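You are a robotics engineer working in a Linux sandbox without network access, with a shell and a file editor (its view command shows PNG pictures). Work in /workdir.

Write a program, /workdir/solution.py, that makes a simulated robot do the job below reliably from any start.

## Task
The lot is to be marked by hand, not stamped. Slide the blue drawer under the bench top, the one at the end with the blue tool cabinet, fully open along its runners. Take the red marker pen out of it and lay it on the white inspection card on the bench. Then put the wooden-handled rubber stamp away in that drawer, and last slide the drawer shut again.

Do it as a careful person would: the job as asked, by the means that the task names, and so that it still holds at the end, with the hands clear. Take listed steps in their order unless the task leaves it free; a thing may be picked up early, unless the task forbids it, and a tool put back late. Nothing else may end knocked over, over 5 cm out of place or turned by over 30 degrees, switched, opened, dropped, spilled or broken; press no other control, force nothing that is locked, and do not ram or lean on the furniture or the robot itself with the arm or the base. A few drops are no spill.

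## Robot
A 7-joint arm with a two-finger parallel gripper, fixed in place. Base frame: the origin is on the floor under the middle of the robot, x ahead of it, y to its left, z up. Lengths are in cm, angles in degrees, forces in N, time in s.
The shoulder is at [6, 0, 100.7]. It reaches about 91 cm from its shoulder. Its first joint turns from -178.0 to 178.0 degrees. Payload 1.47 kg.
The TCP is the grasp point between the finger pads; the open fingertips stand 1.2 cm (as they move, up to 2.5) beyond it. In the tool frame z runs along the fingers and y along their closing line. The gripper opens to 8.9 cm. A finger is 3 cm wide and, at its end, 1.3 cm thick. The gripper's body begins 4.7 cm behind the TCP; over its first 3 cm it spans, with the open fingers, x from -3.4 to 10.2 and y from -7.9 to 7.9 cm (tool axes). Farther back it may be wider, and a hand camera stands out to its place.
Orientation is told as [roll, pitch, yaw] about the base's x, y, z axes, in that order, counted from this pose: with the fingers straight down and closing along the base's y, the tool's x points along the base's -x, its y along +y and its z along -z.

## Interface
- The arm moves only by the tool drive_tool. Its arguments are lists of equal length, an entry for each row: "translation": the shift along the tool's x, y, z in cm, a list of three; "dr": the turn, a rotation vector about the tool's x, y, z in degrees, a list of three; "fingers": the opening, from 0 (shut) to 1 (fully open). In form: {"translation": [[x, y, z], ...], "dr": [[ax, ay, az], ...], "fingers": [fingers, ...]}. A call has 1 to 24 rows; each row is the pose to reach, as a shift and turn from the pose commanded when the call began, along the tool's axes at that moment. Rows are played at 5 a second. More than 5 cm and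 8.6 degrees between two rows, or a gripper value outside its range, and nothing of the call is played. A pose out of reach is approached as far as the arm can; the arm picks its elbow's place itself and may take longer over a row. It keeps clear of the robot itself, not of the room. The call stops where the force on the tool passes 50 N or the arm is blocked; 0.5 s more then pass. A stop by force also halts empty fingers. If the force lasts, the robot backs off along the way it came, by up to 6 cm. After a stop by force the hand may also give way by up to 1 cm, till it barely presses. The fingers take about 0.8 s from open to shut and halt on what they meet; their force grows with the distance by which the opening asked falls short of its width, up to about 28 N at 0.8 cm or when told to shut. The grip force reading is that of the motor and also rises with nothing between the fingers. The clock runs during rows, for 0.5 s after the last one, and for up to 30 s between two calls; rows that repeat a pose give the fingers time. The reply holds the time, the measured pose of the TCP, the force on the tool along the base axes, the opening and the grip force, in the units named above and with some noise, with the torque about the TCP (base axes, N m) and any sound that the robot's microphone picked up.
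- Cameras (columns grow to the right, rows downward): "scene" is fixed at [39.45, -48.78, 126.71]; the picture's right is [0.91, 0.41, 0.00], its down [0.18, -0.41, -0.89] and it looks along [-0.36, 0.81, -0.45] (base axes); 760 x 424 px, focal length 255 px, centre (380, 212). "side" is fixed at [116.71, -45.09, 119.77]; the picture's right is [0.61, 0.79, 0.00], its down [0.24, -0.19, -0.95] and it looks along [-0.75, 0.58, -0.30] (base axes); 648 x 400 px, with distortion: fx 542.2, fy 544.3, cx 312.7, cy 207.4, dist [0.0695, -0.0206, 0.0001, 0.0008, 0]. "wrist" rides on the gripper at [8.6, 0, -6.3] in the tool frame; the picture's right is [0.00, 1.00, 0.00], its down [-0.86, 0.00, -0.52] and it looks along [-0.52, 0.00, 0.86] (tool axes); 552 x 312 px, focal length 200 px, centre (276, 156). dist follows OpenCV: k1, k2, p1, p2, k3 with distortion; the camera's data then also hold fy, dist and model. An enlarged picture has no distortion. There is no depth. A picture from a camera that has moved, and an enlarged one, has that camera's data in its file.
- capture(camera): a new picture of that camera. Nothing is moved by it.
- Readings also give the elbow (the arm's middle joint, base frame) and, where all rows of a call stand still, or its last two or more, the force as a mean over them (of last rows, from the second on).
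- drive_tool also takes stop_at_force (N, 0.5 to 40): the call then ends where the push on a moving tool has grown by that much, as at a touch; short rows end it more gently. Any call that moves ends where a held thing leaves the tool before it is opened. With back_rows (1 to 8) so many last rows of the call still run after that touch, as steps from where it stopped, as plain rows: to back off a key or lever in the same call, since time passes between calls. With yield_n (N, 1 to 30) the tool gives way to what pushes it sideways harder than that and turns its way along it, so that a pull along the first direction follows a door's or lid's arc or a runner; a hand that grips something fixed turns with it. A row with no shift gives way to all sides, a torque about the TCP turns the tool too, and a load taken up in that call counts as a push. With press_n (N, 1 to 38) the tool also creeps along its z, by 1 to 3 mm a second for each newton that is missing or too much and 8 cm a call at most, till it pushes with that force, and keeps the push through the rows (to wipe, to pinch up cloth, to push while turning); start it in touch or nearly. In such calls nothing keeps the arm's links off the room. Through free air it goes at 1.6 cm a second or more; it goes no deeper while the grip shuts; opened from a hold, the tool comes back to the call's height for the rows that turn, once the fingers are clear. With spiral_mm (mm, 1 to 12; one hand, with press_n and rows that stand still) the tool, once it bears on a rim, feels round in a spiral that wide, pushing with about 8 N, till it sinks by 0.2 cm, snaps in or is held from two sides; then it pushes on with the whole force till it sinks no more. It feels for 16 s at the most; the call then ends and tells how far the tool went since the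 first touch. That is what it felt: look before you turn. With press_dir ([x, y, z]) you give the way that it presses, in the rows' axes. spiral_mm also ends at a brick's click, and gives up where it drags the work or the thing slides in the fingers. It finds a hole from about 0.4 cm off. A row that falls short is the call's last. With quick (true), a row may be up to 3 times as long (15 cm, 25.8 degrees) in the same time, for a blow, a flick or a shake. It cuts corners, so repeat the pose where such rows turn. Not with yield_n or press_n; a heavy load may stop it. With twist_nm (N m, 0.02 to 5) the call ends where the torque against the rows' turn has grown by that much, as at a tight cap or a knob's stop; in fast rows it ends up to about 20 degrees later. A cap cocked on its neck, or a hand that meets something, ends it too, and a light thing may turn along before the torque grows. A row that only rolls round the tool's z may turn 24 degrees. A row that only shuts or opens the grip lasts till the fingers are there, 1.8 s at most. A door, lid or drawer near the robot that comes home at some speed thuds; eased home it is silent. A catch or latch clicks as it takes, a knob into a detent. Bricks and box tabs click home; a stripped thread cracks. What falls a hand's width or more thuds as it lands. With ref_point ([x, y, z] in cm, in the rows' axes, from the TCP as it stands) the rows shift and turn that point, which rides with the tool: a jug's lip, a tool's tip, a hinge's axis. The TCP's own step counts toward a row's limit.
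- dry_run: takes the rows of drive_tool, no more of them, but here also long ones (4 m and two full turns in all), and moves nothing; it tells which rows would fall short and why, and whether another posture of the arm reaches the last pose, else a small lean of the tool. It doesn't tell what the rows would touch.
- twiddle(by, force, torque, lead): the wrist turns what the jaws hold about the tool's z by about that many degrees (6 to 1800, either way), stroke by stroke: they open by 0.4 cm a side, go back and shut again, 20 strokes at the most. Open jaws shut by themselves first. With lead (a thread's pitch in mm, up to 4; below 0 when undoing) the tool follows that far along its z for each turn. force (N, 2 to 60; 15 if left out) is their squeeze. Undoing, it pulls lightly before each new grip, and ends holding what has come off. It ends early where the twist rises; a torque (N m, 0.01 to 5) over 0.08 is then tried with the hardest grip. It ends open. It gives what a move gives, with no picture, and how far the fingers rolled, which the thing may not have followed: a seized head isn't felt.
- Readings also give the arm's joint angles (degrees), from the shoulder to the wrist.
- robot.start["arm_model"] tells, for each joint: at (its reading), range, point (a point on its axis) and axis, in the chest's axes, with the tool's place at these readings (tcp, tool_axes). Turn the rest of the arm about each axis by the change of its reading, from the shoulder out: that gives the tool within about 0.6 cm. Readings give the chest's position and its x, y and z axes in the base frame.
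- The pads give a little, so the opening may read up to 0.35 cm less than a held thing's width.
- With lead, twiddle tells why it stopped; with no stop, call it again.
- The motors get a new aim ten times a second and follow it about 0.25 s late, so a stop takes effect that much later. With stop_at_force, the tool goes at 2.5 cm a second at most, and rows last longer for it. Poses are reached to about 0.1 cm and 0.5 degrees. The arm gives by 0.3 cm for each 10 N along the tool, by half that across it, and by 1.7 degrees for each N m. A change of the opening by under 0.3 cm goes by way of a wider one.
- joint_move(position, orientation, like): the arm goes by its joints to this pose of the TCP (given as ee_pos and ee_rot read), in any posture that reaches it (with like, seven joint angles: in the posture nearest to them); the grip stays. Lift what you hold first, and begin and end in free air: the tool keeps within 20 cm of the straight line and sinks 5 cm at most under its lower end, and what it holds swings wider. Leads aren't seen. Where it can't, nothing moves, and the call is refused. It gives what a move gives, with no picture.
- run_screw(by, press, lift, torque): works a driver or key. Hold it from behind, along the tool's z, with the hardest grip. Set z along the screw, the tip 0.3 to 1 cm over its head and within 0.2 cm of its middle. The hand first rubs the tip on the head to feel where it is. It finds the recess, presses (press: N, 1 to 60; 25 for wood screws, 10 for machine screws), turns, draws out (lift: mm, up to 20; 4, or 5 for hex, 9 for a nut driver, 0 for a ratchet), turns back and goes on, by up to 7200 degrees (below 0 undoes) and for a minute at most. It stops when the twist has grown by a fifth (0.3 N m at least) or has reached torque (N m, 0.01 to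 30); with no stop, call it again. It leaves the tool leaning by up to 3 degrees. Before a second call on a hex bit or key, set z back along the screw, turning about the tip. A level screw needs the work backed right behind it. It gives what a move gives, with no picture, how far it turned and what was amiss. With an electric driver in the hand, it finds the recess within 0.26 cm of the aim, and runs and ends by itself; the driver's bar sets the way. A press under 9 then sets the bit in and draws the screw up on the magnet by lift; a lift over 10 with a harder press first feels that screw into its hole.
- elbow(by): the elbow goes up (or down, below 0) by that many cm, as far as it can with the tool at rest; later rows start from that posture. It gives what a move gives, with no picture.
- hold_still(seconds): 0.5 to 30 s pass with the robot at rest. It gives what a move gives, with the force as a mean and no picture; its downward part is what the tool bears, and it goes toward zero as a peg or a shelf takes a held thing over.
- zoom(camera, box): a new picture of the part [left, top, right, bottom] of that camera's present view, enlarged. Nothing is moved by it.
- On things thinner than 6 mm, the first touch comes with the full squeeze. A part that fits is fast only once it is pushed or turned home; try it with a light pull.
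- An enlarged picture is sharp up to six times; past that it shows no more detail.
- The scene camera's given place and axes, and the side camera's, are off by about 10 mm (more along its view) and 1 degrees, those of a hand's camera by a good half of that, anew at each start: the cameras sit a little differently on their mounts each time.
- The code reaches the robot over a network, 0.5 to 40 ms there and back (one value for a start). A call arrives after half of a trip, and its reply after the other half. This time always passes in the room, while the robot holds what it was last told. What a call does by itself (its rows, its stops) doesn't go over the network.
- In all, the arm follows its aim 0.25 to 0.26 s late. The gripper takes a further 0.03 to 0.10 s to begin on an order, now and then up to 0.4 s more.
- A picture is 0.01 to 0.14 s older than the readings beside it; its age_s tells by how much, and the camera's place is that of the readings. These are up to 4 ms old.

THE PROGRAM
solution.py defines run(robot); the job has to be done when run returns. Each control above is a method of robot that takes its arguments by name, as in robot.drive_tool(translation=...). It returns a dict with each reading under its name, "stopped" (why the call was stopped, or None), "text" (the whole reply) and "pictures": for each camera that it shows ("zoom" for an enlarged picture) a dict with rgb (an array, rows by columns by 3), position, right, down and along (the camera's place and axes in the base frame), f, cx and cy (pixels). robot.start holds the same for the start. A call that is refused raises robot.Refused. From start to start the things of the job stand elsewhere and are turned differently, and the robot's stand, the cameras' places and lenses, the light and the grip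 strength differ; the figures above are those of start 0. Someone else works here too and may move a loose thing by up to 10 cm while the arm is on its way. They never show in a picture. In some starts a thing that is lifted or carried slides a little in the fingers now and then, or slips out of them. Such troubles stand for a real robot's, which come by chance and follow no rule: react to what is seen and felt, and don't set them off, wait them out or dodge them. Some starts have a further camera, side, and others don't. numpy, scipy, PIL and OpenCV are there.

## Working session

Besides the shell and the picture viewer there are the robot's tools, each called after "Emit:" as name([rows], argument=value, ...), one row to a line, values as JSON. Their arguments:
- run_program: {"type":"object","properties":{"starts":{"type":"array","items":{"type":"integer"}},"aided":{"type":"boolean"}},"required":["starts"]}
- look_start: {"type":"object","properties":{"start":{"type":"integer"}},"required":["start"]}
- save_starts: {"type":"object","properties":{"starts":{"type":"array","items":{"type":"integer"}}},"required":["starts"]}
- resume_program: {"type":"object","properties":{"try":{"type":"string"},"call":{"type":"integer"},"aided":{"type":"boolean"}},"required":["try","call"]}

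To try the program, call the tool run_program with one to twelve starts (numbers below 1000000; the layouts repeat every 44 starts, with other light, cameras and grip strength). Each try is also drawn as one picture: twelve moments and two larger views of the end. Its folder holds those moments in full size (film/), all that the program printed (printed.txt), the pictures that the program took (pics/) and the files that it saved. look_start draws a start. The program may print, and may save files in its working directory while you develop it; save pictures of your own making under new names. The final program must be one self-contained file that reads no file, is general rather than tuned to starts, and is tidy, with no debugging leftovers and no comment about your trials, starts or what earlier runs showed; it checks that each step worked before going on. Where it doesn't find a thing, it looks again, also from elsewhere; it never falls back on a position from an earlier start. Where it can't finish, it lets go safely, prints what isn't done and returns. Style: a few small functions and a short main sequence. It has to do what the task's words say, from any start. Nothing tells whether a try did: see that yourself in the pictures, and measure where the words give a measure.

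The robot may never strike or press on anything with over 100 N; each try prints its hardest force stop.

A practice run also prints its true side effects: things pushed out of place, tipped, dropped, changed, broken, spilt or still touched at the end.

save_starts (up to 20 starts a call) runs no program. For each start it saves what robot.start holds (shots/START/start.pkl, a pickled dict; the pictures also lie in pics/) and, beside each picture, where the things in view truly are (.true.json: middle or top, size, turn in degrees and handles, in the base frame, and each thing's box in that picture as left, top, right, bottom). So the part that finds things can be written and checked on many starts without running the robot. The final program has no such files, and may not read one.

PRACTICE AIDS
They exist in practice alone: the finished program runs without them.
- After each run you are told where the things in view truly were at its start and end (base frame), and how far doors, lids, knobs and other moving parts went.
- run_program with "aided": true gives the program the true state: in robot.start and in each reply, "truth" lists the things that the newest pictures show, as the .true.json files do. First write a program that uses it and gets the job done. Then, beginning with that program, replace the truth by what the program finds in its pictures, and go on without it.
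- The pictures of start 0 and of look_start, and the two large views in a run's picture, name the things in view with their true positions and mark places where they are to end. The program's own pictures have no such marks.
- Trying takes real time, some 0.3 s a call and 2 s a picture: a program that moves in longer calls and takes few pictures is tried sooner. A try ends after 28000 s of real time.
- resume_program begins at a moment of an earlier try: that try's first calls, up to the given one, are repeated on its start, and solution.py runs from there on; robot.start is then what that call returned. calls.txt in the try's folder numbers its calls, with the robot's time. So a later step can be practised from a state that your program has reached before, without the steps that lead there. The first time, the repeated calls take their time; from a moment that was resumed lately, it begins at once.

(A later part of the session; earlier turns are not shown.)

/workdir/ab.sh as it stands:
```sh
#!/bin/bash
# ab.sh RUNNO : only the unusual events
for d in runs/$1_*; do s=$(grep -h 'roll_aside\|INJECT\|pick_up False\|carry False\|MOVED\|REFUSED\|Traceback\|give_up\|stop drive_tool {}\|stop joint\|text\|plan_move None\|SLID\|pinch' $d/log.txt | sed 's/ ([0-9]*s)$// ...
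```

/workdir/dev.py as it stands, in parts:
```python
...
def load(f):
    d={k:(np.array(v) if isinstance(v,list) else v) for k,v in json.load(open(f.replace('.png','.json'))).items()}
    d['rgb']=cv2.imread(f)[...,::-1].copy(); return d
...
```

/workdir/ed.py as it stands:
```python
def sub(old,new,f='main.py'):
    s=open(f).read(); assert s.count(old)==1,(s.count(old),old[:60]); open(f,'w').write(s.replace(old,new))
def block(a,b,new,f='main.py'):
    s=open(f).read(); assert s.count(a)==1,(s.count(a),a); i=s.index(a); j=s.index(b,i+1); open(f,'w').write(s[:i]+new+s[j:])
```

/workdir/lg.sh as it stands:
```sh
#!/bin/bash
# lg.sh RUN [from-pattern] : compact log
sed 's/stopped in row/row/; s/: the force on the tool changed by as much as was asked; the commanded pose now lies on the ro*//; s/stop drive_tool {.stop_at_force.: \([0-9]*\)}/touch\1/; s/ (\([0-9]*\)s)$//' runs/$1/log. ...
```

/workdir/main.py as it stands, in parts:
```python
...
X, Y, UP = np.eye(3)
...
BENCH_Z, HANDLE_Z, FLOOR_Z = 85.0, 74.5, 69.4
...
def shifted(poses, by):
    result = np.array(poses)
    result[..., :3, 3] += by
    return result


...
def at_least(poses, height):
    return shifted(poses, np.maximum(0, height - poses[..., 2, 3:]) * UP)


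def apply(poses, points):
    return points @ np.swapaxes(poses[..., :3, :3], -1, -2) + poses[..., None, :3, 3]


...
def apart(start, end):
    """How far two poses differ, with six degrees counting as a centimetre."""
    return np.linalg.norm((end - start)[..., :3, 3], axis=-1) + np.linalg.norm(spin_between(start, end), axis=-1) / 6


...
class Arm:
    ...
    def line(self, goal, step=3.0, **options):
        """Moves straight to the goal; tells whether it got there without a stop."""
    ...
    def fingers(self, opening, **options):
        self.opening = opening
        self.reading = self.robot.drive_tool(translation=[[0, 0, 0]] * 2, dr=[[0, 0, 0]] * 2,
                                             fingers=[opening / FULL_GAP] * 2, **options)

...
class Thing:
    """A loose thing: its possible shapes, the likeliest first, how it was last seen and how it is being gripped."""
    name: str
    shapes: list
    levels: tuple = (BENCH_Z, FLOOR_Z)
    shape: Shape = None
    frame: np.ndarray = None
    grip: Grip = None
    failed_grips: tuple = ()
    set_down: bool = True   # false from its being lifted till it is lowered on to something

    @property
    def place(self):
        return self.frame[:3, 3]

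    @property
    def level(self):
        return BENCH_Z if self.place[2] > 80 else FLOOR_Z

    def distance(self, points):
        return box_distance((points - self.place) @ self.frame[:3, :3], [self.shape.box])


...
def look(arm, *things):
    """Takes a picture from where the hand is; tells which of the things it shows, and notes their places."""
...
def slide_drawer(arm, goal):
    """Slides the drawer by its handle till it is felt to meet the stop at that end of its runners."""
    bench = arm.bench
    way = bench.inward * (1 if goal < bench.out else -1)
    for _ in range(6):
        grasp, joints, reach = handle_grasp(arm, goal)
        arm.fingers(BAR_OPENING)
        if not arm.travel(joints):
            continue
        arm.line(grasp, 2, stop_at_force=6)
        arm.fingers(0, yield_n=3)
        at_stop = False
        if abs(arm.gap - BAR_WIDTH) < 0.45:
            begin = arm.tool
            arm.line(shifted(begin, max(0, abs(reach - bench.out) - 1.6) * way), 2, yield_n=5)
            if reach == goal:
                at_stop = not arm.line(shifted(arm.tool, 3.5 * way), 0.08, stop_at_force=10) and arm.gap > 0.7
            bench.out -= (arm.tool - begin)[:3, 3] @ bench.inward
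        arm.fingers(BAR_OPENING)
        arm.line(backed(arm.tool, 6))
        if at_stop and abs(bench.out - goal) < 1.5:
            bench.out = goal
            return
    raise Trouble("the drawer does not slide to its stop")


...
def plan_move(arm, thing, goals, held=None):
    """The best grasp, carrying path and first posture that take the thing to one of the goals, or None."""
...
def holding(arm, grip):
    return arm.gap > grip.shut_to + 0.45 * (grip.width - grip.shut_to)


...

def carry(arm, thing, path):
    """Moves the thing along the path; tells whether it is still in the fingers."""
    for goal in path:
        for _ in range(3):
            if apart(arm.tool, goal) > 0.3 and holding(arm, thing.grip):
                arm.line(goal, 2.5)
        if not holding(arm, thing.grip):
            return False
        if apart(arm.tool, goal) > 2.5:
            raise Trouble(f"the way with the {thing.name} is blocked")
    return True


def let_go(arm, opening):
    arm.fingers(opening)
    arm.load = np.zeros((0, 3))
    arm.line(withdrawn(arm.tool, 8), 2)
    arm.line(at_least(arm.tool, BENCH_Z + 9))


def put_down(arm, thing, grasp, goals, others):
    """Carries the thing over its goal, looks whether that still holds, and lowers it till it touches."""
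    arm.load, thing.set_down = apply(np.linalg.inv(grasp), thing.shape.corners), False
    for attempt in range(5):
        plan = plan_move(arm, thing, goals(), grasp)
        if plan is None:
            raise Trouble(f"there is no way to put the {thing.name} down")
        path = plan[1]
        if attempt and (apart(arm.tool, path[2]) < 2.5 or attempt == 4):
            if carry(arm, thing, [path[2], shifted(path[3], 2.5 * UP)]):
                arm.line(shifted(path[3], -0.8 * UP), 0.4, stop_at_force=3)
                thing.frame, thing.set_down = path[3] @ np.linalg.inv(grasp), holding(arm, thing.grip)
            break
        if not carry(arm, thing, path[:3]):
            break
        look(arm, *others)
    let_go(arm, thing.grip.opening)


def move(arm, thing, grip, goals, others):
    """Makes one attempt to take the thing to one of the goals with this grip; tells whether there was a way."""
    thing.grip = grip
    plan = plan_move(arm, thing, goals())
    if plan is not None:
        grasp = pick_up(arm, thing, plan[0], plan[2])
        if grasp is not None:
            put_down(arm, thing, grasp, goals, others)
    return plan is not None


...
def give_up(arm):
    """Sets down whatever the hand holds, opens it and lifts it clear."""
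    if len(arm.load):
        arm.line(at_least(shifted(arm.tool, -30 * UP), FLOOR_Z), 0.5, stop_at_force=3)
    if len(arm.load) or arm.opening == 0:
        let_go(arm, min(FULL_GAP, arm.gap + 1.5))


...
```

Emit:
run_program(starts=[134,135,136,137,138,139,140,141,142,143,144,145], aided=true)

```text
start 134: the program ran to its end; ended at 252 s after 147 calls; force stops 0; side effects: none; picture: runs/031_start134/film.png
truly, at the start (base frame, cm): right bench drawer middle [94.4, -7.4, 72.6], slid to 0.0 (shut 0.0, open 38.0); inspection card middle [86.3, -3.3, 85.1], turned -97.0 degrees; rubber stamp middle [84.4, 22.6, 88.9], turned -3.0 degrees
truly, at the end (base frame, cm): right bench drawer middle [94.4, -7.4, 72.6], slid to -0.0 (shut 0.0, open 38.0); marker pen middle [86.4, -3.4, 86.1], turned 23.0 degrees; inspection card middle [86.5, -3.3, 85.1], turned -97.0 degrees; rubber stamp middle [83.9, 1.7, 71.0], turned 150.0 degrees; pen middle [91.1, -7.7, 69.9], turned -53.0 degrees
truly, parts that move: right bench drawer slides from 0 (shut) to 380 (open) mm: 0 at the start, 0 to 380 on the way, -0 at the end; parts scale tare button slides from 0 (shut) to 2 (open) mm: -0 at the start, -0 to -0 on the way, -0 at the end
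The job is done.

start 135: the program ran to its end; ended at 123 s after 60 calls; force stops 0; side effects: none; picture: runs/031_start135/film.png
truly, at the start (base frame, cm): right bench drawer middle [62.0, 51.5, 72.6], slid to 0.0 (shut 0.0, open 38.0); inspection card middle [60.3, 65.5, 85.1], turned 3.0 degrees; rubber stamp middle [46.1, 63.2, 88.9], turned 49.0 degrees
truly, at the end (base frame, cm): right bench drawer middle [62.0, 13.5, 72.6], slid to 38.0 (shut 0.0, open 38.0); marker pen middle [60.4, 65.8, 86.1], turned -116.0 degrees; inspection card middle [60.3, 65.5, 85.1], turned 3.0 degrees; rubber stamp middle [46.1, 63.2, 88.9], turned 49.0 degrees; bench drawer right top [62.0, 20.0, 69.4], turned 0.0 degrees; brass bush middle [55.1, 82.8, 86.6], turned 0.0 degrees; brass bush middle [60.7, 84.0, 86.6], turned 0.0 degrees; brass bush middle [49.5, 84.0, 86.6], turned 0.0 degrees; microfibre cloth middle [79.2, 74.2, 85.3]; steel parts dish middle [37.0, 86.0, 87.1], turned 0.0 degrees; sponge middle [73.0, 93.5, 86.6]; insulating tape middle [49.0, 32.0, 70.3], turned 0.0 degrees; measuring jug middle [55.0, 104.0, 92.2], turned -60.0 degrees; aluminium slug middle [85.0, 95.0, 88.0], turned 0.0 degrees
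truly, parts that move: right bench drawer slides from 0 (shut) to 380 (open) mm: 0 at the start, 0 to 380 on the way, 380 at the end
Stopped because there is no way to put the marker down. Not done: lay the marker on the card, put the stamp in the drawer, shut the drawer.

start 136: the program ran to its end; ended at 216 s after 125 calls; force stops 0; side effects: none; picture: runs/031_start136/film.png
truly, at the start (base frame, cm): right bench drawer middle [61.5, -52.0, 72.6], slid to 0.0 (shut 0.0, open 38.0); inspection card middle [56.6, -65.9, 85.1], turned 126.0 degrees; rubber stamp middle [74.0, -16.6, 88.9], turned 16.0 degrees
truly, at the end (base frame, cm): right bench drawer middle [61.5, -52.0, 72.6], slid to 0.0 (shut 0.0, open 38.0); marker pen middle [56.5, -66.2, 86.1], turned -54.0 degrees; inspection card middle [56.6, -65.9, 85.1], turned 126.0 degrees; rubber stamp middle [63.5, -53.1, 73.3], turned 47.0 degrees; masking tape middle [57.0, -64.0, 70.6], turned -90.0 degrees; pen middle [59.0, -44.7, 69.9], turned -98.0 degrees
truly, parts that move: right bench drawer slides from 0 (shut) to 380 (open) mm: 0 at the start, 0 to 380 on the way, 0 at the end; parts scale tare button slides from 0 (shut) to 2 (open) mm: -0 at the start, -0 to -0 on the way, -0 at the end; spray degreaser trigger turns from 0 (shut) to 20 (open) degrees: -0 at the start, -0 to -0 on the way, -0 at the end
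The job is done.

start 137: the program ran to its end; ended at 209 s after 117 calls; force stops 0; side effects: none; picture: runs/031_start137/film.png
truly, at the start (base frame, cm): right bench drawer middle [80.3, -7.4, 72.6], slid to 0.0 (shut 0.0, open 38.0); inspection card middle [69.9, -6.8, 85.1], turned 101.0 degrees; rubber stamp middle [63.9, 5.0, 88.9], turned -118.0 degrees
truly, at the end (base frame, cm): right bench drawer middle [80.3, -7.4, 72.6], slid to 0.0 (shut 0.0, open 38.0); marker pen middle [69.9, -6.7, 86.1], turned -78.0 degrees; inspection card middle [69.9, -6.7, 85.1], turned 101.0 degrees; rubber stamp middle [66.6, -1.8, 73.3], turned -124.0 degrees; pen middle [75.4, -6.1, 69.9], turned -53.0 degrees
truly, parts that move: right bench drawer slides from 0 (shut) to 380 (open) mm: 0 at the start, 0 to 380 on the way, 0 at the end; parts scale tare button slides from 0 (shut) to 2 (open) mm: -0 at the start, -0 to -0 on the way, -0 at the end
The job is done.

start 138: the program ran to its end; ended at 162 s after 90 calls; force stops 0; side effects: none; picture: runs/031_start138/film.png
truly, at the start (base frame, cm): right bench drawer middle [80.3, -7.4, 72.6], slid to 0.0 (shut 0.0, open 38.0); inspection card middle [57.9, -2.6, 85.1], turned -144.0 degrees; rubber stamp middle [68.7, -5.8, 88.9], turned -33.0 degrees
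truly, at the end (base frame, cm): right bench drawer middle [80.3, -7.4, 72.6], slid to 0.0 (shut 0.0, open 38.0); marker pen middle [58.2, -2.5, 86.1], turned 64.0 degrees; inspection card middle [57.9, -2.6, 85.1], turned -144.0 degrees; rubber stamp middle [82.0, -6.9, 73.3], turned -33.0 degrees; masking tape middle [85.6, -19.1, 70.6], turned -45.0 degrees
truly, parts that move: right bench drawer slides from 0 (shut) to 380 (open) mm: 0 at the start, 0 to 380 on the way, 0 at the end
The job is done.

start 139: the program ran to its end; ended at 205 s after 110 calls; force stops 0; side effects: none; picture: runs/031_start139/film.png
truly, at the start (base frame, cm): right bench drawer middle [57.0, 66.5, 72.6], slid to 0.0 (shut 0.0, open 38.0); inspection card middle [66.1, 60.0, 85.1], turned 105.0 degrees; rubber stamp middle [33.3, 57.3, 88.9], turned -23.0 degrees
truly, at the end (base frame, cm): right bench drawer middle [57.0, 66.5, 72.6], slid to 0.0 (shut 0.0, open 38.0); marker pen middle [66.2, 60.1, 86.1], turned 45.0 degrees; inspection card middle [66.1, 60.0, 85.1], turned 105.0 degrees; rubber stamp middle [45.5, 60.9, 73.3], turned -10.0 degrees
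truly, parts that move: right bench drawer slides from 0 (shut) to 380 (open) mm: 0 at the start, 0 to 380 on the way, 0 at the end
The job is done.

start 140: the program ran to its end; ended at 205 s after 108 calls; force stops 0; side effects: none; picture: runs/031_start140/film.png
truly, at the start (base frame, cm): right bench drawer middle [57.0, 56.5, 72.6], slid to 0.0 (shut 0.0, open 38.0); inspection card middle [67.5, 50.1, 85.1], turned 168.0 degrees; rubber stamp middle [49.3, 50.1, 88.9], turned 87.0 degrees
truly, at the end (base frame, cm): right bench drawer middle [57.0, 56.5, 72.6], slid to 0.0 (shut 0.0, open 38.0); marker pen middle [67.6, 50.4, 86.1], turned -130.0 degrees; inspection card middle [67.5, 50.1, 85.1], turned 168.0 degrees; rubber stamp middle [57.8, 58.3, 73.3], turned 142.0 degrees; masking tape middle [69.0, 52.0, 70.6], turned 0.0 degrees; pen middle [50.6, 54.0, 69.9], turned -8.0 degrees
truly, parts that move: right bench drawer slides from 0 (shut) to 380 (open) mm: 0 at the start, 0 to 380 on the way, 0 at the end
The job is done.

start 141: the program ran to its end; ended at 181 s after 101 calls; force stops 0; side effects: none; picture: runs/031_start141/film.png
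truly, at the start (base frame, cm): right bench drawer middle [86.5, 23.0, 72.6], slid to 0.0 (shut 0.0, open 38.0); inspection card middle [80.1, 0.7, 85.1], turned -82.0 degrees; rubber stamp middle [76.0, 46.3, 88.9], turned -139.0 degrees
truly, at the end (base frame, cm): right bench drawer middle [86.5, 23.0, 72.6], slid to -0.0 (shut 0.0, open 38.0); marker pen middle [80.6, 0.6, 86.1], turned 128.0 degrees; inspection card middle [80.1, 0.7, 85.1], turned -82.0 degrees; rubber stamp middle [83.6, 34.0, 73.3], turned -89.0 degrees
truly, parts that move: right bench drawer slides from 0 (shut) to 380 (open) mm: 0 at the start, 0 to 380 on the way, -0 at the end
The job is done.

start 142: the program ran to its end; ended at 202 s after 113 calls; force stops 0; side effects: none; picture: runs/031_start142/film.png
truly, at the start (base frame, cm): right bench drawer middle [56.5, -67.0, 72.6], slid to 0.0 (shut 0.0, open 38.0); inspection card middle [65.3, -53.3, 85.1], turned -167.0 degrees; rubber stamp middle [62.6, -65.4, 88.9], turned -105.0 degrees
truly, at the end (base frame, cm): right bench drawer middle [56.5, -67.0, 72.6], slid to -0.0 (shut 0.0, open 38.0); marker pen middle [65.7, -53.3, 86.1], turned 162.0 degrees; inspection card middle [65.3, -53.4, 85.1], turned -167.0 degrees; rubber stamp middle [58.1, -65.4, 73.3], turned -100.0 degrees; masking tape middle [52.0, -79.0, 70.6], turned -90.0 degrees
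truly, parts that move: right bench drawer slides from 0 (shut) to 380 (open) mm: 0 at the start, 0 to 380 on the way, -0 at the end; parts scale tare button slides from 0 (shut) to 2 (open) mm: -0 at the start, -0 to -0 on the way, -0 at the end
The job is done.

start 143: the program ran to its end; ended at 188 s after 100 calls; force stops 0; side effects: none; picture: runs/031_start143/film.png
truly, at the start (base frame, cm): right bench drawer middle [61.5, -52.0, 72.6], slid to 0.0 (shut 0.0, open 38.0); inspection card middle [60.0, -60.4, 85.1], turned 38.0 degrees; rubber stamp middle [57.2, -32.3, 88.9], turned -153.0 degrees
truly, at the end (base frame, cm): right bench drawer middle [61.5, -52.0, 72.6], slid to -0.0 (shut 0.0, open 38.0); marker pen middle [59.9, -60.8, 86.1], turned -22.0 degrees; inspection card middle [60.0, -60.4, 85.1], turned 38.0 degrees; rubber stamp middle [58.0, -50.8, 73.3], turned -157.0 degrees
truly, parts that move: right bench drawer slides from 0 (shut) to 380 (open) mm: 0 at the start, 0 to 380 on the way, -0 at the end; parts scale tare button slides from 0 (shut) to 2 (open) mm: -0 at the start, -0 to -0 on the way, -0 at the end
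The job is done.

start 144: the program ran to its end; ended at 170 s after 93 calls; force stops 0; side effects: none; picture: runs/031_start144/film.png
truly, at the start (base frame, cm): right bench drawer middle [0.4, 80.3, 72.6], slid to 0.0 (shut 0.0, open 38.0); inspection card middle [-2.2, 69.5, 85.1], turned 120.0 degrees; rubber stamp middle [13.0, 75.4, 88.9], turned -55.0 degrees
truly, at the end (base frame, cm): right bench drawer middle [0.4, 80.3, 72.6], slid to 0.0 (shut 0.0, open 38.0); marker pen middle [-2.0, 69.8, 86.1], turned 120.0 degrees; inspection card middle [-2.1, 69.5, 85.1], turned 120.0 degrees; rubber stamp middle [-9.1, 69.9, 73.3], turned -26.0 degrees; pen middle [0.7, 77.0, 69.9], turned 37.0 degrees
truly, parts that move: right bench drawer slides from 0 (shut) to 380 (open) mm: 0 at the start, 0 to 380 on the way, 0 at the end
The job is done.

start 145: the program ran to its end; ended at 184 s after 96 calls; force stops 0; side effects: none; picture: runs/031_start145/film.png
truly, at the start (base frame, cm): right bench drawer middle [57.0, 56.5, 72.6], slid to 0.0 (shut 0.0, open 38.0); inspection card middle [73.2, 51.0, 85.1], turned 86.0 degrees; rubber stamp middle [23.1, 64.1, 88.9], turned -21.0 degrees
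truly, at the end (base frame, cm): right bench drawer middle [57.0, 56.5, 72.6], slid to 0.0 (shut 0.0, open 38.0); marker pen middle [73.1, 50.5, 86.1], turned 42.0 degrees; inspection card middle [73.2, 51.0, 85.1], turned 86.0 degrees; rubber stamp middle [45.8, 53.4, 73.3], turned -21.0 degrees
truly, parts that move: right bench drawer slides from 0 (shut) to 380 (open) mm: 0 at the start, 0 to 380 on the way, 0 at the end; parts scale tare button slides from 0 (shut) to 2 (open) mm: -0 at the start, -0 to -0 on the way, -0 at the end
The job is done.
```

```bash
cd /workdir && ./ab.sh 031
```

```text
start134: 119 LEFT|122 carry False gap 0.01 at [-17.1 9.5 95.8]|147 LEFT|149 carry False gap 0.00 at [-15.5 5.1 95.9]|163 pick_up False gap 5.80|172 MOVED rubber stamp [-7.2 6.3 0. ] 89|183 pick_up False gap 5.09
start135: 52 pinch 1.66|116 plan_move None|123 give_up 
start136: 
start137: 64 pinch 1.26
start138: 
start139: 52 pinch 0.78|194 thud
start140: 127 carry False gap 0.02 at [-3.7 2.8 96. ]
start141: 135 SLID rubber [-1.7 0. 2. ] [-0.2 -0.1 -0.2] at [-10.6 -21. 95.6]|169 thud
start142: 49 pinch 2.56|190 thud
start143: 90 SLID marker [-3.3 -0.2 3.7] [0.1 0.1 0.2] at [ 6.7 14.4 91.8]|176 thud
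start144: 157 thud
start145: 
```

```bash
cd /workdir && ./lg.sh 031_start135 'slide_drawer' | head -40; python3 - <<'E'
import pickle,numpy as np
np.set_printoptions(precision=2,suppress=True,linewidth=170)
L=pickle.load(open('/workdir/runs/031_start135/looks.pkl','rb'))
print(len(L)); print(L[-1]['tool'])
E
```

```text
   48 slide_drawer done
   48   see#4 marker f200 0.00   
   52   see#5 marker f200 0.91  [-14.7 -28.4  69.4] yaw -24 err [0.16 0.17] -0 tilt 0
   52   see#6 marker f375 0.97  [-14.6 -28.3  69.4] yaw -24 err [0.17 0.26] -0 tilt 0
   52 difficulty firm 6.20
   52 difficulty pinch 1.66
   52 plan_move marker  grasp [0.  1.4 3.4] tilt 30 -> [ -8.9 -16.2  69.4] carry z 72
   64   see#7 marker f200 0.93  [-14.7 -28.3  69.4] yaw -23 err [0.12 0.28] 1 tilt 0
   65   touch2 row 21 [0.3, -0.2, 1.7] 2.43
   71   stop drive_tool {'stop_at_force': 1.5} row 5 [1.0, -0.7, -0.5] 1.84
   73   shut gap 1.56 [0.3, 0.7, 1.4] z 72.51
   74 pick_up True gap 1.56
   74 plan_move marker held grasp [0.  1.4 3.4] tilt 30 -> [ -8.9 -16.2  69.4] carry z 72
   78 carry True gap 1.56 at [ -8.9 -14.9  75.5]
   78 plan_move marker held grasp [0.  1.4 3.4] tilt 30 -> [ -8.9 -16.2  69.4] carry z 72
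   78 carry True gap 1.56 at [ -8.9 -14.9  75.5]
   78   touch3 row 9 [0.2, 0.7, 0.3] 1.56
   87   see#8 marker f200 0.98  [ -8.7 -16.2  69.4] yaw 1 err [0.02 0.22] -0 tilt 0
   87 difficulty firm 1.09
   87 plan_move marker  grasp [ 4.4 -0.   2.9] tilt 25 -> [-1.9 34.  85.1] carry z 89
   99   see#9 marker f200 0.99  [ -8.7 -16.3  69.4] yaw 1 err [0.   0.09] -0 tilt 0
  100   touch2 row 21 [0.8, 0.0, 0.7] 3.01
  105   shut gap 2.0 [0.5, 0.2, 1.1] z 72.35
  106 pick_up True gap 2.00
  106 plan_move marker held grasp [4.4 0.  2.9] tilt 25 -> [-1.9 34.  85.1] carry z 89
  116 carry True gap 2.00 at [-3.9 30.1 91.7]
  116   see#10 card f200 0.70  [-1.9 34.  85. ] yaw -177 err [-0.06  0.08] 0 tilt 0
  116   see#11 stamp f200 0.00   
  116 plan_move None
  116   touch3 row 9 [0.4, -0.1, 0.7] 2.0
  123 give_up 
12
[[ 0.4   0.9   0.18 58.29]
 [ 0.82 -0.44  0.38 61.71]
 [ 0.42 -0.   -0.91 91.7 ]
 [ 0.    0.    0.    1.  ]]
```

```bash
cd /workdir && python3 - <<'E'
from ed import *
block('def carry(arm, thing, path):','def let_go','''def carry(arm, thing, path):
    """Moves the thing along the path; tells whether it got to the end in the fingers."""
    for goal in path:
        for _ in range(3):
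            if apart(arm.tool, goal) > 0.3 and holding(arm, thing.grip):
                arm.line(goal, 2.5)
        if not holding(arm, thing.grip) or apart(arm.tool, goal) > 2.5:
            return False
    return True


def lower(arm):
    """Goes straight down till what the hand holds touches something."""
    arm.line(at_least(shifted(arm.tool, -30 * UP), FLOOR_Z), 0.4, stop_at_force=3)


''')
block('def put_down','def move(','''def put_down(arm, thing, grasp, path, goals, others):
    """Carries the thing over its goal, looks whether that still holds, and sets it down."""
    arm.load = apply(np.linalg.inv(grasp), thing.shape.corners)
    for attempt in range(5):
        plan = plan_move(arm, thing, goals(), grasp)
        path = path if plan is None else plan[1]
        if attempt and (apart(arm.tool, path[2]) < 2.5 or attempt == 4):
            if carry(arm, thing, [path[2], shifted(path[3], 2.5 * UP)]):
                thing.frame = path[3] @ np.linalg.inv(grasp)
            break
        if not carry(arm, thing, path[:3]):
            break
        look(arm, *others)
    if holding(arm, thing.grip):
        lower(arm)
    thing.set_down = holding(arm, thing.grip)
    let_go(arm, thing.grip.opening)


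''')
sub('put_down(arm, thing, grasp, goals, others)\n    return','put_down(arm, thing, grasp, plan[1], goals, others)\n    return')
sub('''        arm.line(at_least(shifted(arm.tool, -30 * UP), FLOOR_Z), 0.5, stop_at_force=3)
    if len''','''        lower(arm)
    if len''')
sub("    set_down: bool = True   # false from its being lifted till it is lowered on to something","    set_down: bool = True   # false if it last fell from the fingers")
E
./lg.sh 031_start134 'plan_move stamp' | grep -v 'shut gap' | cut -c1-120 | head -60
```

```text
  100 plan_move stamp  grasp [-0.6 -0.2  7. ] tilt 38 -> [-13.9 -18.8  69.4] carry z 89
  109   see#16 stamp f200 0.61  [-28.4  34.   85. ] yaw -147 err [-0.01 -0.14] -9 tilt 0
  109   see#17 stamp f556 0.99  [-28.4  33.9  85. ] yaw -144 err [-0.03 -0.16] -6 tilt 0
  117 pick_up True gap 3.06
  117 plan_move stamp held grasp [0.6 0.3 7. ] tilt 38 -> [-13.9 -18.8  69.4] carry z 89
  119   stop drive_tool {} row 12: the held thing left the tool; the commanded pose is now the measured one [0.7, -2.4, 
  122 carry False gap 0.01 at [-17.1   9.5  95.8]
  126   see#18 stamp f200 0.62  [-21.6  18.8  85. ] yaw 61 err [ 0.01 -0.1 ] 4 tilt 0
  126   see#19 stamp f622 0.84  [-21.6  18.8  85. ] yaw 63 err [ 0.03 -0.14] 6 tilt 0
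  126 plan_move stamp  grasp [-0.3  0.3  7.1] tilt 25 -> [-13.9 -18.8  69.4] carry z 89
  136   see#20 stamp f200 0.55  [-21.6  18.8  85. ] yaw 42 err [ 0.02 -0.07] -16 tilt 0
  136   see#21 stamp f545 0.93  [-21.6  18.9  85. ] yaw -128 err [ 0.03 -0.05] -5 tilt 0
  144 pick_up True gap 3.15
  144 plan_move stamp held grasp [ 0.4 -0.2  7.1] tilt 25 -> [-13.9 -18.8  69.4] carry z 89
  147   stop drive_tool {} row 7: the held thing left the tool; the commanded pose is now the measured one [1.4, -2.3, 0
  149 carry False gap 0.00 at [-15.5   5.1  95.9]
  152   see#22 stamp f200 0.56  [-23.1  12.9  85. ] yaw -71 err [4.46 0.83] 5 tilt 89
  152   see#23 stamp f630 0.57  [-23.3  12.8  85. ] yaw -44 err [4.29 0.65] 32 tilt 89
  152 plan_move stamp  grasp [-0.1 -0.2  7.2] tilt 12 -> [-13.9 -18.8  69.4] carry z 89
  160   see#24 stamp f200 0.77 FALLEN [-27.4  11.9  85. ] yaw -163 err [ 0.1  -0.25] -87 tilt 89
  160   see#25 stamp f557 0.77 FALLEN [-27.5  11.8  85. ] yaw -163 err [ 0.03 -0.32] -87 tilt 89
  163 pick_up False gap 5.80
  163   see#26 stamp f200 0.88 FALLEN [-27.4  11.9  85. ] yaw -163 err [ 0.12 -0.24] -87 tilt 89
  163   see#27 stamp f557 0.89 FALLEN [-27.6  11.8  85. ] yaw -163 err [-0.05 -0.3 ] -87 tilt 89
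  163 plan_move stamp  grasp [2.3 0.  2.6] tilt 0 -> [-13.9 -18.8  69.4] carry z 89
  170   see#28 stamp f200 0.80 FALLEN [-27.4  12.   85. ] yaw -165 err [ 0.11 -0.1 ] -89 tilt 89
  170   see#29 stamp f410 0.82 FALLEN [-27.6  12.   85. ] yaw -166 err [-0.03 -0.12] 90 tilt 89
  172   MOVED rubber stamp [-7.2  6.3  0. ] 89
  172   touch2 row 21 [-0.7, 0.1, -0.1] 4.99
  183 pick_up False gap 5.09
  183   see#30 stamp f200 0.58 FALLEN [-34.5  18.1  85. ] yaw -163 err [ 0.19 -0.24] -89 tilt 89
  183   see#31 stamp f479 0.61 FALLEN [-34.5  18.   85. ] yaw -164 err [ 0.23 -0.34] -89 tilt 89
  183 plan_move stamp  grasp [2.3 0.  2.6] tilt 0 -> [-13.9 -18.8  69.4] carry z 89
  190   see#32 stamp f200 0.83 FALLEN [-34.5  18.3  85. ] yaw -164 err [ 0.17 -0.1 ] -89 tilt 89
  190   see#33 stamp f410 0.83 FALLEN [-34.6  18.3  85. ] yaw -163 err [ 0.06 -0.1 ] -88 tilt 89
  192   touch2 row 21 [-0.3, 0.3, 0.4] 5.09
  198 pick_up True gap 3.13
  198 plan_move stamp held grasp [2.3 0.  2.5] tilt 0 -> [-13.9 -18.8  69.4] carry z 89
  207 carry True gap 3.13 at [-13.3 -21.   91.3]
  207 plan_move stamp held grasp [2.3 0.  2.5] tilt 0 -> [-13.9 -18.8  69.4] carry z 89
  211 carry True gap 3.13 at [-13.3 -21.   74.4]
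  211   touch3 row 9 [-0.3, -0.8, -0.2] 3.13
  218   see#34 stamp f200 0.74 FALLEN [-13.8 -19.2  69.4] yaw -74 err [-0.   -0.15] -89 tilt 89
  218   see#35 stamp f642 0.84 FALLEN [-13.8 -19.1  69.4] yaw -75 err [ 0.   -0.06] -90 tilt 89
  218   see#36 marker f200 0.00   
  223   see#37 marker f200 0.74  [-8.5 17.  85. ] yaw 68 err [ 0.01 -0.16] -0 tilt 0
  223   see#38 card f200 0.90  [-8.7 17.3 85. ] yaw 129 err [-0.17 -0.05] 1 tilt 0
  223 handle_grasp out 38.0 reach 0.0 tilt 50 j [-67.  60.   1.  62.  45.  84. -38.]
  246   touch10 row 4 [-0.9, -1.4, -0.7] 1.17
  249 slide_drawer done
  252 sight_handle err [0.01 0.04 0.  ] dir -0.15
```

```bash
cd /workdir && for r in 031_start139 031_start141 031_start142 031_start138 031_start145; do echo == $r; ./lg.sh $r 'handle_grasp out 38' | grep -v see | head -7; tail -n 14 runs/$r/calls.txt | awk '{printf "%s:%s ",$2,substr($4,1,5)}'; echo; done
```

```text
== 031_start139
  170 handle_grasp out 38.0 reach 0.0 tilt 50 j [-16.  33.   1. 108.  53.  68. 130.]
  183   shut gap 1.17 [-0.8, 0.7, 3.2] z 75.22
  194   touch10 row 8 [-0.3, -0.6, 0.7] 1.17
  194   text heard: thud
  198 slide_drawer done
  205 sight_handle err [-0.    0.03  0.  ] dir -0.05
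170.5:captu 172.7:drive 175.5:joint 178.0:joint 179.1:joint 182.6:drive 183.9:drive 188.2:drive 193.5:drive 195.6:drive 196.9:drive 198.0:drive 204.6:joint 204.6:captu 
== 031_start141
  153 handle_grasp out 38.0 reach 0.0 tilt 52 j [ 43.  16.  45. 144. -66.  71.  56.]
  164   shut gap 1.16 [-2.6, 0.6, -0.9] z 75.15
  169   touch10 row 24 [-1.8, -0.3, 0.0] 1.16
  169   text heard: thud
  177 slide_drawer done
  181 sight_handle err [-0.11  0.43  0.  ] dir 0.70
153.3:captu 153.7:captu 155.9:drive 157.1:joint 158.8:joint 160.4:joint 163.7:drive 165.0:drive 169.4:drive 174.9:drive 176.2:drive 177.4:drive 181.0:joint 181.0:captu 
== 031_start142
  166 handle_grasp out 38.0 reach 0.0 tilt 50 j [-118.   67.    1.   49.   42.   92.  143.]
  180   shut gap 1.21 [2.2, 1.8, 3.7] z 75.28
  190   touch10 row 12 [-0.4, 0.3, 0.4] 1.21
  190   text heard: thud
  196 slide_drawer done
  202 sight_handle err [-0.1   0.12  0.  ] dir -0.00
166.0:captu 169.2:drive 172.2:joint 175.0:joint 176.2:joint 179.5:drive 180.8:drive 185.2:drive 190.4:drive 193.4:drive 194.7:drive 195.6:drive 202.1:joint 202.1:captu 
== 031_start138
  131 handle_grasp out 38.0 reach 0.0 tilt 50 j [-77.  60.   1.  62.  40.  90. -43.]
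  142   shut gap 1.17 [0.8, 2.3, 2.8] z 75.21
  152   touch10 row 15 [2.7, -0.6, -3.1] 1.17
  158 slide_drawer done
  162 sight_handle err [-0.14  0.04  0.  ] dir -0.20
131.7:captu 134.1:drive 135.7:joint 137.1:joint 138.2:joint 141.6:drive 142.9:drive 147.2:drive 152.5:drive 156.0:drive 157.3:drive 158.5:drive 161.8:joint 161.8:captu 
== 031_start145
  152 handle_grasp out 38.0 reach 0.0 tilt 50 j [-27.  39.   0.  98.  45.  76. -51.]
  164   shut gap 1.2 [0.0, 1.3, 2.2] z 75.30
  175   touch10 row 13 [1.7, -0.8, -2.3] 1.16
  180 slide_drawer done
  184 sight_handle err [ 0.04 -0.13  0.  ] dir -0.10
151.9:captu 154.6:drive 156.9:joint 159.0:joint 160.3:joint 163.8:drive 165.1:drive 169.5:drive 174.8:drive 178.0:drive 179.3:drive 180.5:drive 183.5:joint 183.6:captu 
```

```bash
cd /workdir && python3 - <<'E'
from ed import *
sub('max(0, abs(reach - bench.out) - 1.6) * way','max(0, abs(reach - bench.out) - 3) * way')
sub('shifted(arm.tool, 3.5 * way), 0.08','shifted(arm.tool, 5 * way), 0.08')
E
cat main.py harness.py > solution.py
```

```text
(no output)
```

Emit:
run_program(starts=[135,146,147,148,149,150,151,152,153,154,155,156], aided=true)

```text
start 135: the program ran to its end; ended at 309 s after 164 calls; force stops 0; side effects: none; picture: runs/032_start135/film.png
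truly, at the start (base frame, cm): right bench drawer middle [62.0, 51.5, 72.6], slid to 0.0 (shut 0.0, open 38.0); inspection card middle [60.3, 65.5, 85.1], turned 3.0 degrees; rubber stamp middle [46.1, 63.2, 88.9], turned 49.0 degrees
truly, at the end (base frame, cm): right bench drawer middle [62.0, 51.5, 72.6], slid to 0.0 (shut 0.0, open 38.0); marker pen middle [60.4, 65.5, 86.1], turned -116.0 degrees; inspection card middle [60.3, 65.5, 85.1], turned 3.0 degrees; rubber stamp middle [65.9, 53.1, 73.3], turned 53.0 degrees; masking tape middle [74.0, 47.0, 70.6], turned 0.0 degrees; pen middle [56.7, 49.0, 69.9], turned -8.0 degrees
truly, parts that move: right bench drawer slides from 0 (shut) to 380 (open) mm: 0 at the start, 0 to 380 on the way, 0 at the end
The job is done.

start 146: the program ran to its end; ended at 187 s after 92 calls; force stops 0; side effects: none; picture: runs/032_start146/film.png
truly, at the start (base frame, cm): right bench drawer middle [56.5, -57.0, 72.6], slid to 0.0 (shut 0.0, open 38.0); inspection card middle [71.0, -53.6, 85.1], turned -127.0 degrees; rubber stamp middle [72.1, -23.4, 88.9], turned -141.0 degrees
truly, at the end (base frame, cm): right bench drawer middle [56.5, -57.0, 72.6], slid to 0.0 (shut 0.0, open 38.0); marker pen middle [70.8, -53.6, 86.1], turned -54.0 degrees; inspection card middle [71.0, -53.6, 85.1], turned -127.0 degrees; rubber stamp middle [53.3, -55.4, 73.3], turned -140.0 degrees; masking tape middle [52.0, -69.0, 70.6], turned -90.0 degrees; pen middle [58.1, -45.0, 69.9], turned -98.0 degrees
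truly, parts that move: right bench drawer slides from 0 (shut) to 380 (open) mm: 0 at the start, 0 to 380 on the way, 0 at the end; parts scale tare button slides from 0 (shut) to 2 (open) mm: -0 at the start, -0 to -0 on the way, -0 at the end; spray degreaser trigger turns from 0 (shut) to 20 (open) degrees: -0 at the start, -0 to -0 on the way, -0 at the end
The job is done.

start 147: the program ran to its end; ended at 203 s after 110 calls; force stops 0; side effects: none; picture: runs/032_start147/film.png
truly, at the start (base frame, cm): right bench drawer middle [80.3, -0.3, 72.6], slid to 0.0 (shut 0.0, open 38.0); inspection card middle [62.8, -0.8, 85.1], turned -24.0 degrees; rubber stamp middle [85.5, 0.8, 88.9], turned 130.0 degrees
truly, at the end (base frame, cm): right bench drawer middle [80.3, -0.3, 72.6], slid to -0.0 (shut 0.0, open 38.0); marker pen middle [63.0, -1.3, 86.1], turned -23.0 degrees; inspection card middle [62.8, -0.8, 85.1], turned -24.0 degrees; rubber stamp middle [82.2, 0.2, 73.3], turned 128.0 degrees; masking tape middle [85.6, -12.0, 70.6], turned -45.0 degrees; pen middle [75.0, 1.4, 69.9], turned -53.0 degrees
truly, parts that move: right bench drawer slides from 0 (shut) to 380 (open) mm: 0 at the start, 0 to 380 on the way, -0 at the end
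The job is done.

start 148: the program ran to its end; ended at 280 s after 157 calls; force stops 0; side effects: none; picture: runs/032_start148/film.png
truly, at the start (base frame, cm): right bench drawer middle [80.3, 6.7, 72.6], slid to 0.0 (shut 0.0, open 38.0); inspection card middle [90.7, -16.4, 85.1], turned 75.0 degrees; rubber stamp middle [46.8, 26.5, 88.9], turned 174.0 degrees
truly, at the end (base frame, cm): right bench drawer middle [80.3, 6.7, 72.6], slid to -0.0 (shut 0.0, open 38.0); marker pen middle [90.9, -16.3, 86.2], turned 165.0 degrees; inspection card middle [90.8, -16.3, 85.1], turned 75.0 degrees; rubber stamp middle [82.4, 6.8, 73.3], turned -175.0 degrees; masking tape middle [85.6, -4.9, 70.6], turned -45.0 degrees; pen middle [71.9, 11.6, 69.9], turned -53.0 degrees
truly, parts that move: right bench drawer slides from 0 (shut) to 380 (open) mm: 0 at the start, 0 to 380 on the way, -0 at the end
The job is done.

start 149: the program ran to its end; ended at 183 s after 99 calls; force stops 0; side effects: none; picture: runs/032_start149/film.png
truly, at the start (base frame, cm): right bench drawer middle [91.6, -23.7, 72.6], slid to 0.0 (shut 0.0, open 38.0); inspection card middle [74.5, -32.6, 85.1], turned 44.0 degrees; rubber stamp middle [90.9, -4.7, 88.9], turned 145.0 degrees
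truly, at the end (base frame, cm): right bench drawer middle [91.6, -23.7, 72.6], slid to 0.0 (shut 0.0, open 38.0); marker pen middle [74.3, -33.0, 86.1], turned -46.0 degrees; inspection card middle [74.5, -32.6, 85.1], turned 44.0 degrees; rubber stamp middle [92.0, -22.2, 73.3], turned -176.0 degrees
truly, parts that move: right bench drawer slides from 0 (shut) to 380 (open) mm: 0 at the start, 0 to 380 on the way, 0 at the end
The job is done.

start 150: the program ran to its end; ended at 229 s after 133 calls; force stops 0; side effects: none; picture: runs/032_start150/film.png
truly, at the start (base frame, cm): right bench drawer middle [94.4, -0.3, 72.6], slid to 0.0 (shut 0.0, open 38.0); inspection card middle [73.0, 3.9, 85.1], turned 9.0 degrees; rubber stamp middle [86.8, 11.2, 88.9], turned 50.0 degrees
truly, at the end (base frame, cm): right bench drawer middle [94.4, -0.3, 72.6], slid to 0.0 (shut 0.0, open 38.0); marker pen middle [73.5, 3.8, 86.1], turned 8.0 degrees; inspection card middle [73.0, 3.9, 85.1], turned 9.0 degrees; rubber stamp middle [92.9, 0.2, 73.3], turned 56.0 degrees; masking tape middle [99.7, -12.0, 70.6], turned -45.0 degrees; pen middle [82.7, 4.9, 69.9], turned -53.0 degrees
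truly, parts that move: right bench drawer slides from 0 (shut) to 380 (open) mm: 0 at the start, 0 to 380 on the way, 0 at the end
The job is done.

start 151: the program ran to its end; ended at 214 s after 118 calls; force stops 0; side effects: none; picture: runs/032_start151/film.png
truly, at the start (base frame, cm): right bench drawer middle [61.5, -62.0, 72.6], slid to 0.0 (shut 0.0, open 38.0); inspection card middle [61.0, -60.5, 85.1], turned -171.0 degrees; rubber stamp middle [60.1, -24.5, 88.9], turned -159.0 degrees
truly, at the end (base frame, cm): right bench drawer middle [61.5, -62.0, 72.6], slid to -0.0 (shut 0.0, open 38.0); inspection card middle [61.0, -60.5, 85.1], turned -171.0 degrees; rubber stamp middle [60.7, -60.3, 73.3], turned -170.0 degrees; masking tape middle [57.0, -74.0, 70.6], turned -90.0 degrees; pen middle [63.4, -50.0, 69.9], turned -98.0 degrees
truly, parts that move: right bench drawer slides from 0 (shut) to 380 (open) mm: 0 at the start, 0 to 380 on the way, -0 at the end; parts scale tare button slides from 0 (shut) to 2 (open) mm: -0 at the start, -0 to -0 on the way, -0 at the end
The job is done.

start 152: the program ran to its end; ended at 185 s after 93 calls; force stops 0; side effects: none; picture: runs/032_start152/film.png
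truly, at the start (base frame, cm): right bench drawer middle [87.3, -0.3, 72.6], slid to 0.0 (shut 0.0, open 38.0); inspection card middle [84.6, -14.0, 85.1], turned 82.0 degrees; rubber stamp middle [95.0, 0.1, 88.9], turned -31.0 degrees
truly, at the end (base frame, cm): right bench drawer middle [87.3, -0.3, 72.6], slid to 0.0 (shut 0.0, open 38.0); marker pen middle [85.1, -14.0, 86.1], turned 22.0 degrees; inspection card middle [84.5, -13.9, 85.1], turned 82.0 degrees; rubber stamp middle [91.4, -1.8, 73.3], turned -25.0 degrees; masking tape middle [92.6, -12.0, 70.6], turned -45.0 degrees
truly, parts that move: right bench drawer slides from 0 (shut) to 380 (open) mm: 0 at the start, 0 to 380 on the way, 0 at the end
The job is done.

start 153: the program ran to its end; ended at 183 s after 97 calls; force stops 0; side effects: none; picture: runs/032_start153/film.png
truly, at the start (base frame, cm): right bench drawer middle [57.0, 61.5, 72.6], slid to 0.0 (shut 0.0, open 38.0); inspection card middle [43.9, 74.2, 85.1], turned 114.0 degrees; rubber stamp middle [42.9, 49.2, 88.9], turned -34.0 degrees
truly, at the end (base frame, cm): right bench drawer middle [57.0, 61.5, 72.6], slid to -0.0 (shut 0.0, open 38.0); marker pen middle [44.1, 74.6, 86.1], turned -109.0 degrees; inspection card middle [43.9, 74.2, 85.1], turned 114.0 degrees; rubber stamp middle [55.8, 58.2, 73.3], turned -45.0 degrees; masking tape middle [69.0, 57.0, 70.6], turned 0.0 degrees
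truly, parts that move: right bench drawer slides from 0 (shut) to 380 (open) mm: 0 at the start, 0 to 380 on the way, -0 at the end
The job is done.

start 154: the program ran to its end; ended at 183 s after 98 calls; force stops 0; side effects: none; picture: runs/032_start154/film.png
truly, at the start (base frame, cm): right bench drawer middle [80.3, 6.7, 72.6], slid to 0.0 (shut 0.0, open 38.0); inspection card middle [85.8, -2.7, 85.1], turned 66.0 degrees; rubber stamp middle [50.2, 14.9, 88.9], turned -77.0 degrees
truly, at the end (base frame, cm): right bench drawer middle [80.3, 6.7, 72.6], slid to -0.0 (shut 0.0, open 38.0); marker pen middle [85.7, -3.0, 86.1], turned 21.0 degrees; inspection card middle [85.9, -2.7, 85.1], turned 66.0 degrees; rubber stamp middle [82.7, 7.4, 73.3], turned -58.0 degrees; pen middle [72.5, 10.9, 69.9], turned -53.0 degrees
truly, parts that move: right bench drawer slides from 0 (shut) to 380 (open) mm: 0 at the start, 0 to 380 on the way, -0 at the end
The job is done.

start 155: the program ran to its end; ended at 172 s after 92 calls; force stops 0; side effects: none; picture: runs/032_start155/film.png
truly, at the start (base frame, cm): right bench drawer middle [62.0, 61.5, 72.6], slid to 0.0 (shut 0.0, open 38.0); inspection card middle [60.0, 48.6, 85.1], turned 166.0 degrees; rubber stamp middle [47.5, 54.5, 88.9], turned 10.0 degrees
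truly, at the end (base frame, cm): right bench drawer middle [62.0, 61.5, 72.6], slid to 0.0 (shut 0.0, open 38.0); marker pen middle [60.4, 48.5, 86.1], turned 16.0 degrees; inspection card middle [60.0, 48.6, 85.1], turned 166.0 degrees; rubber stamp middle [48.0, 63.3, 73.3], turned -8.0 degrees; pen middle [59.7, 59.0, 69.9], turned -8.0 degrees
truly, parts that move: right bench drawer slides from 0 (shut) to 380 (open) mm: 0 at the start, 0 to 380 on the way, 0 at the end
The job is done.

start 156: the program ran to its end; ended at 171 s after 92 calls; force stops 0; side effects: none; picture: runs/032_start156/film.png
truly, at the start (base frame, cm): right bench drawer middle [87.3, 13.8, 72.6], slid to 0.0 (shut 0.0, open 38.0); inspection card middle [92.4, -8.9, 85.1], turned -153.0 degrees; rubber stamp middle [76.0, 28.5, 88.9], turned -29.0 degrees
truly, at the end (base frame, cm): right bench drawer middle [87.3, 13.8, 72.6], slid to -0.0 (shut 0.0, open 38.0); marker pen middle [92.4, -8.7, 86.1], turned 176.0 degrees; inspection card middle [92.4, -8.9, 85.1], turned -153.0 degrees; rubber stamp middle [89.3, 14.5, 73.3], turned -22.0 degrees; masking tape middle [92.6, 2.2, 70.6], turned -45.0 degrees; pen middle [79.0, 22.4, 69.9], turned -53.0 degrees
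truly, parts that move: right bench drawer slides from 0 (shut) to 380 (open) mm: 0 at the start, 0 to 380 on the way, -0 at the end
The job is done.
```

```bash
cd /workdir && ./ab.sh 032; grep -c touch10 /dev/null; for d in runs/032_*; do grep -h "stop_at_force.: 10" $d/log.txt | sed 's/.*in row \([0-9]*\).*/\1/' | paste -sd,; done | paste -sd' '
```

```text
start135: 55 pinch 1.63|78 LEFT|80 carry False gap 1.25 at [-13.7 -26.5 74.5]|84 pinch 1.80|103 LEFT|106 carry False gap 1.25 at [-15.9 -25.8 74.8]|110 pinch 1.54|129 LEFT|131 carry False gap 1.26 at [-13.7 -26.4 74.6]|135 pinch 1.53|159 pick_up False gap 2.38|159 pinch 2.51|174 MOVED marker pen [0.2 0.3 0. ] 1
start146: 
start147: 58 pinch 1.45|156 SLID rubber [-1.2 0.1 2.5] [-0.2 -0.3 -0.1] at [ 0.9 -16.8 78.9]
start148: 111 MOVED marker pen [-3.6 7.2 -0.1] 145|121 pick_up False gap 2.99|147 LEFT|148 carry False gap 0.01 at [-14.4 17.4 91.6]
start149: 172 thud
start150: 7 REFUSED joint_move it found no way there; nothing moved|8 REFUSED joint_move it found no way there; nothing moved|10 REFUSED joint_move it found no way there; nothing moved|11 REFUSED joint_move it found no way there; nothing moved|12 REFUSED joint_move it found no way there; nothing moved|13 REFUSED joint_move it found no way there; nothing moved|76 pinch 1.17
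start151: 138 LEFT|140 carry False gap 0.00 at [-16. 4.4 96. ]|201 thud
start152: 171 thud
start153: 
start154: 
start155: 
start156: 116 MOVED rubber stamp [-0.2 0.2 0. ] 0|160 thud
0
12,9 14,11 12,8 12,9 12,24 14,9 15,9 15,7 13,7 12,6 15,10 13,23
```

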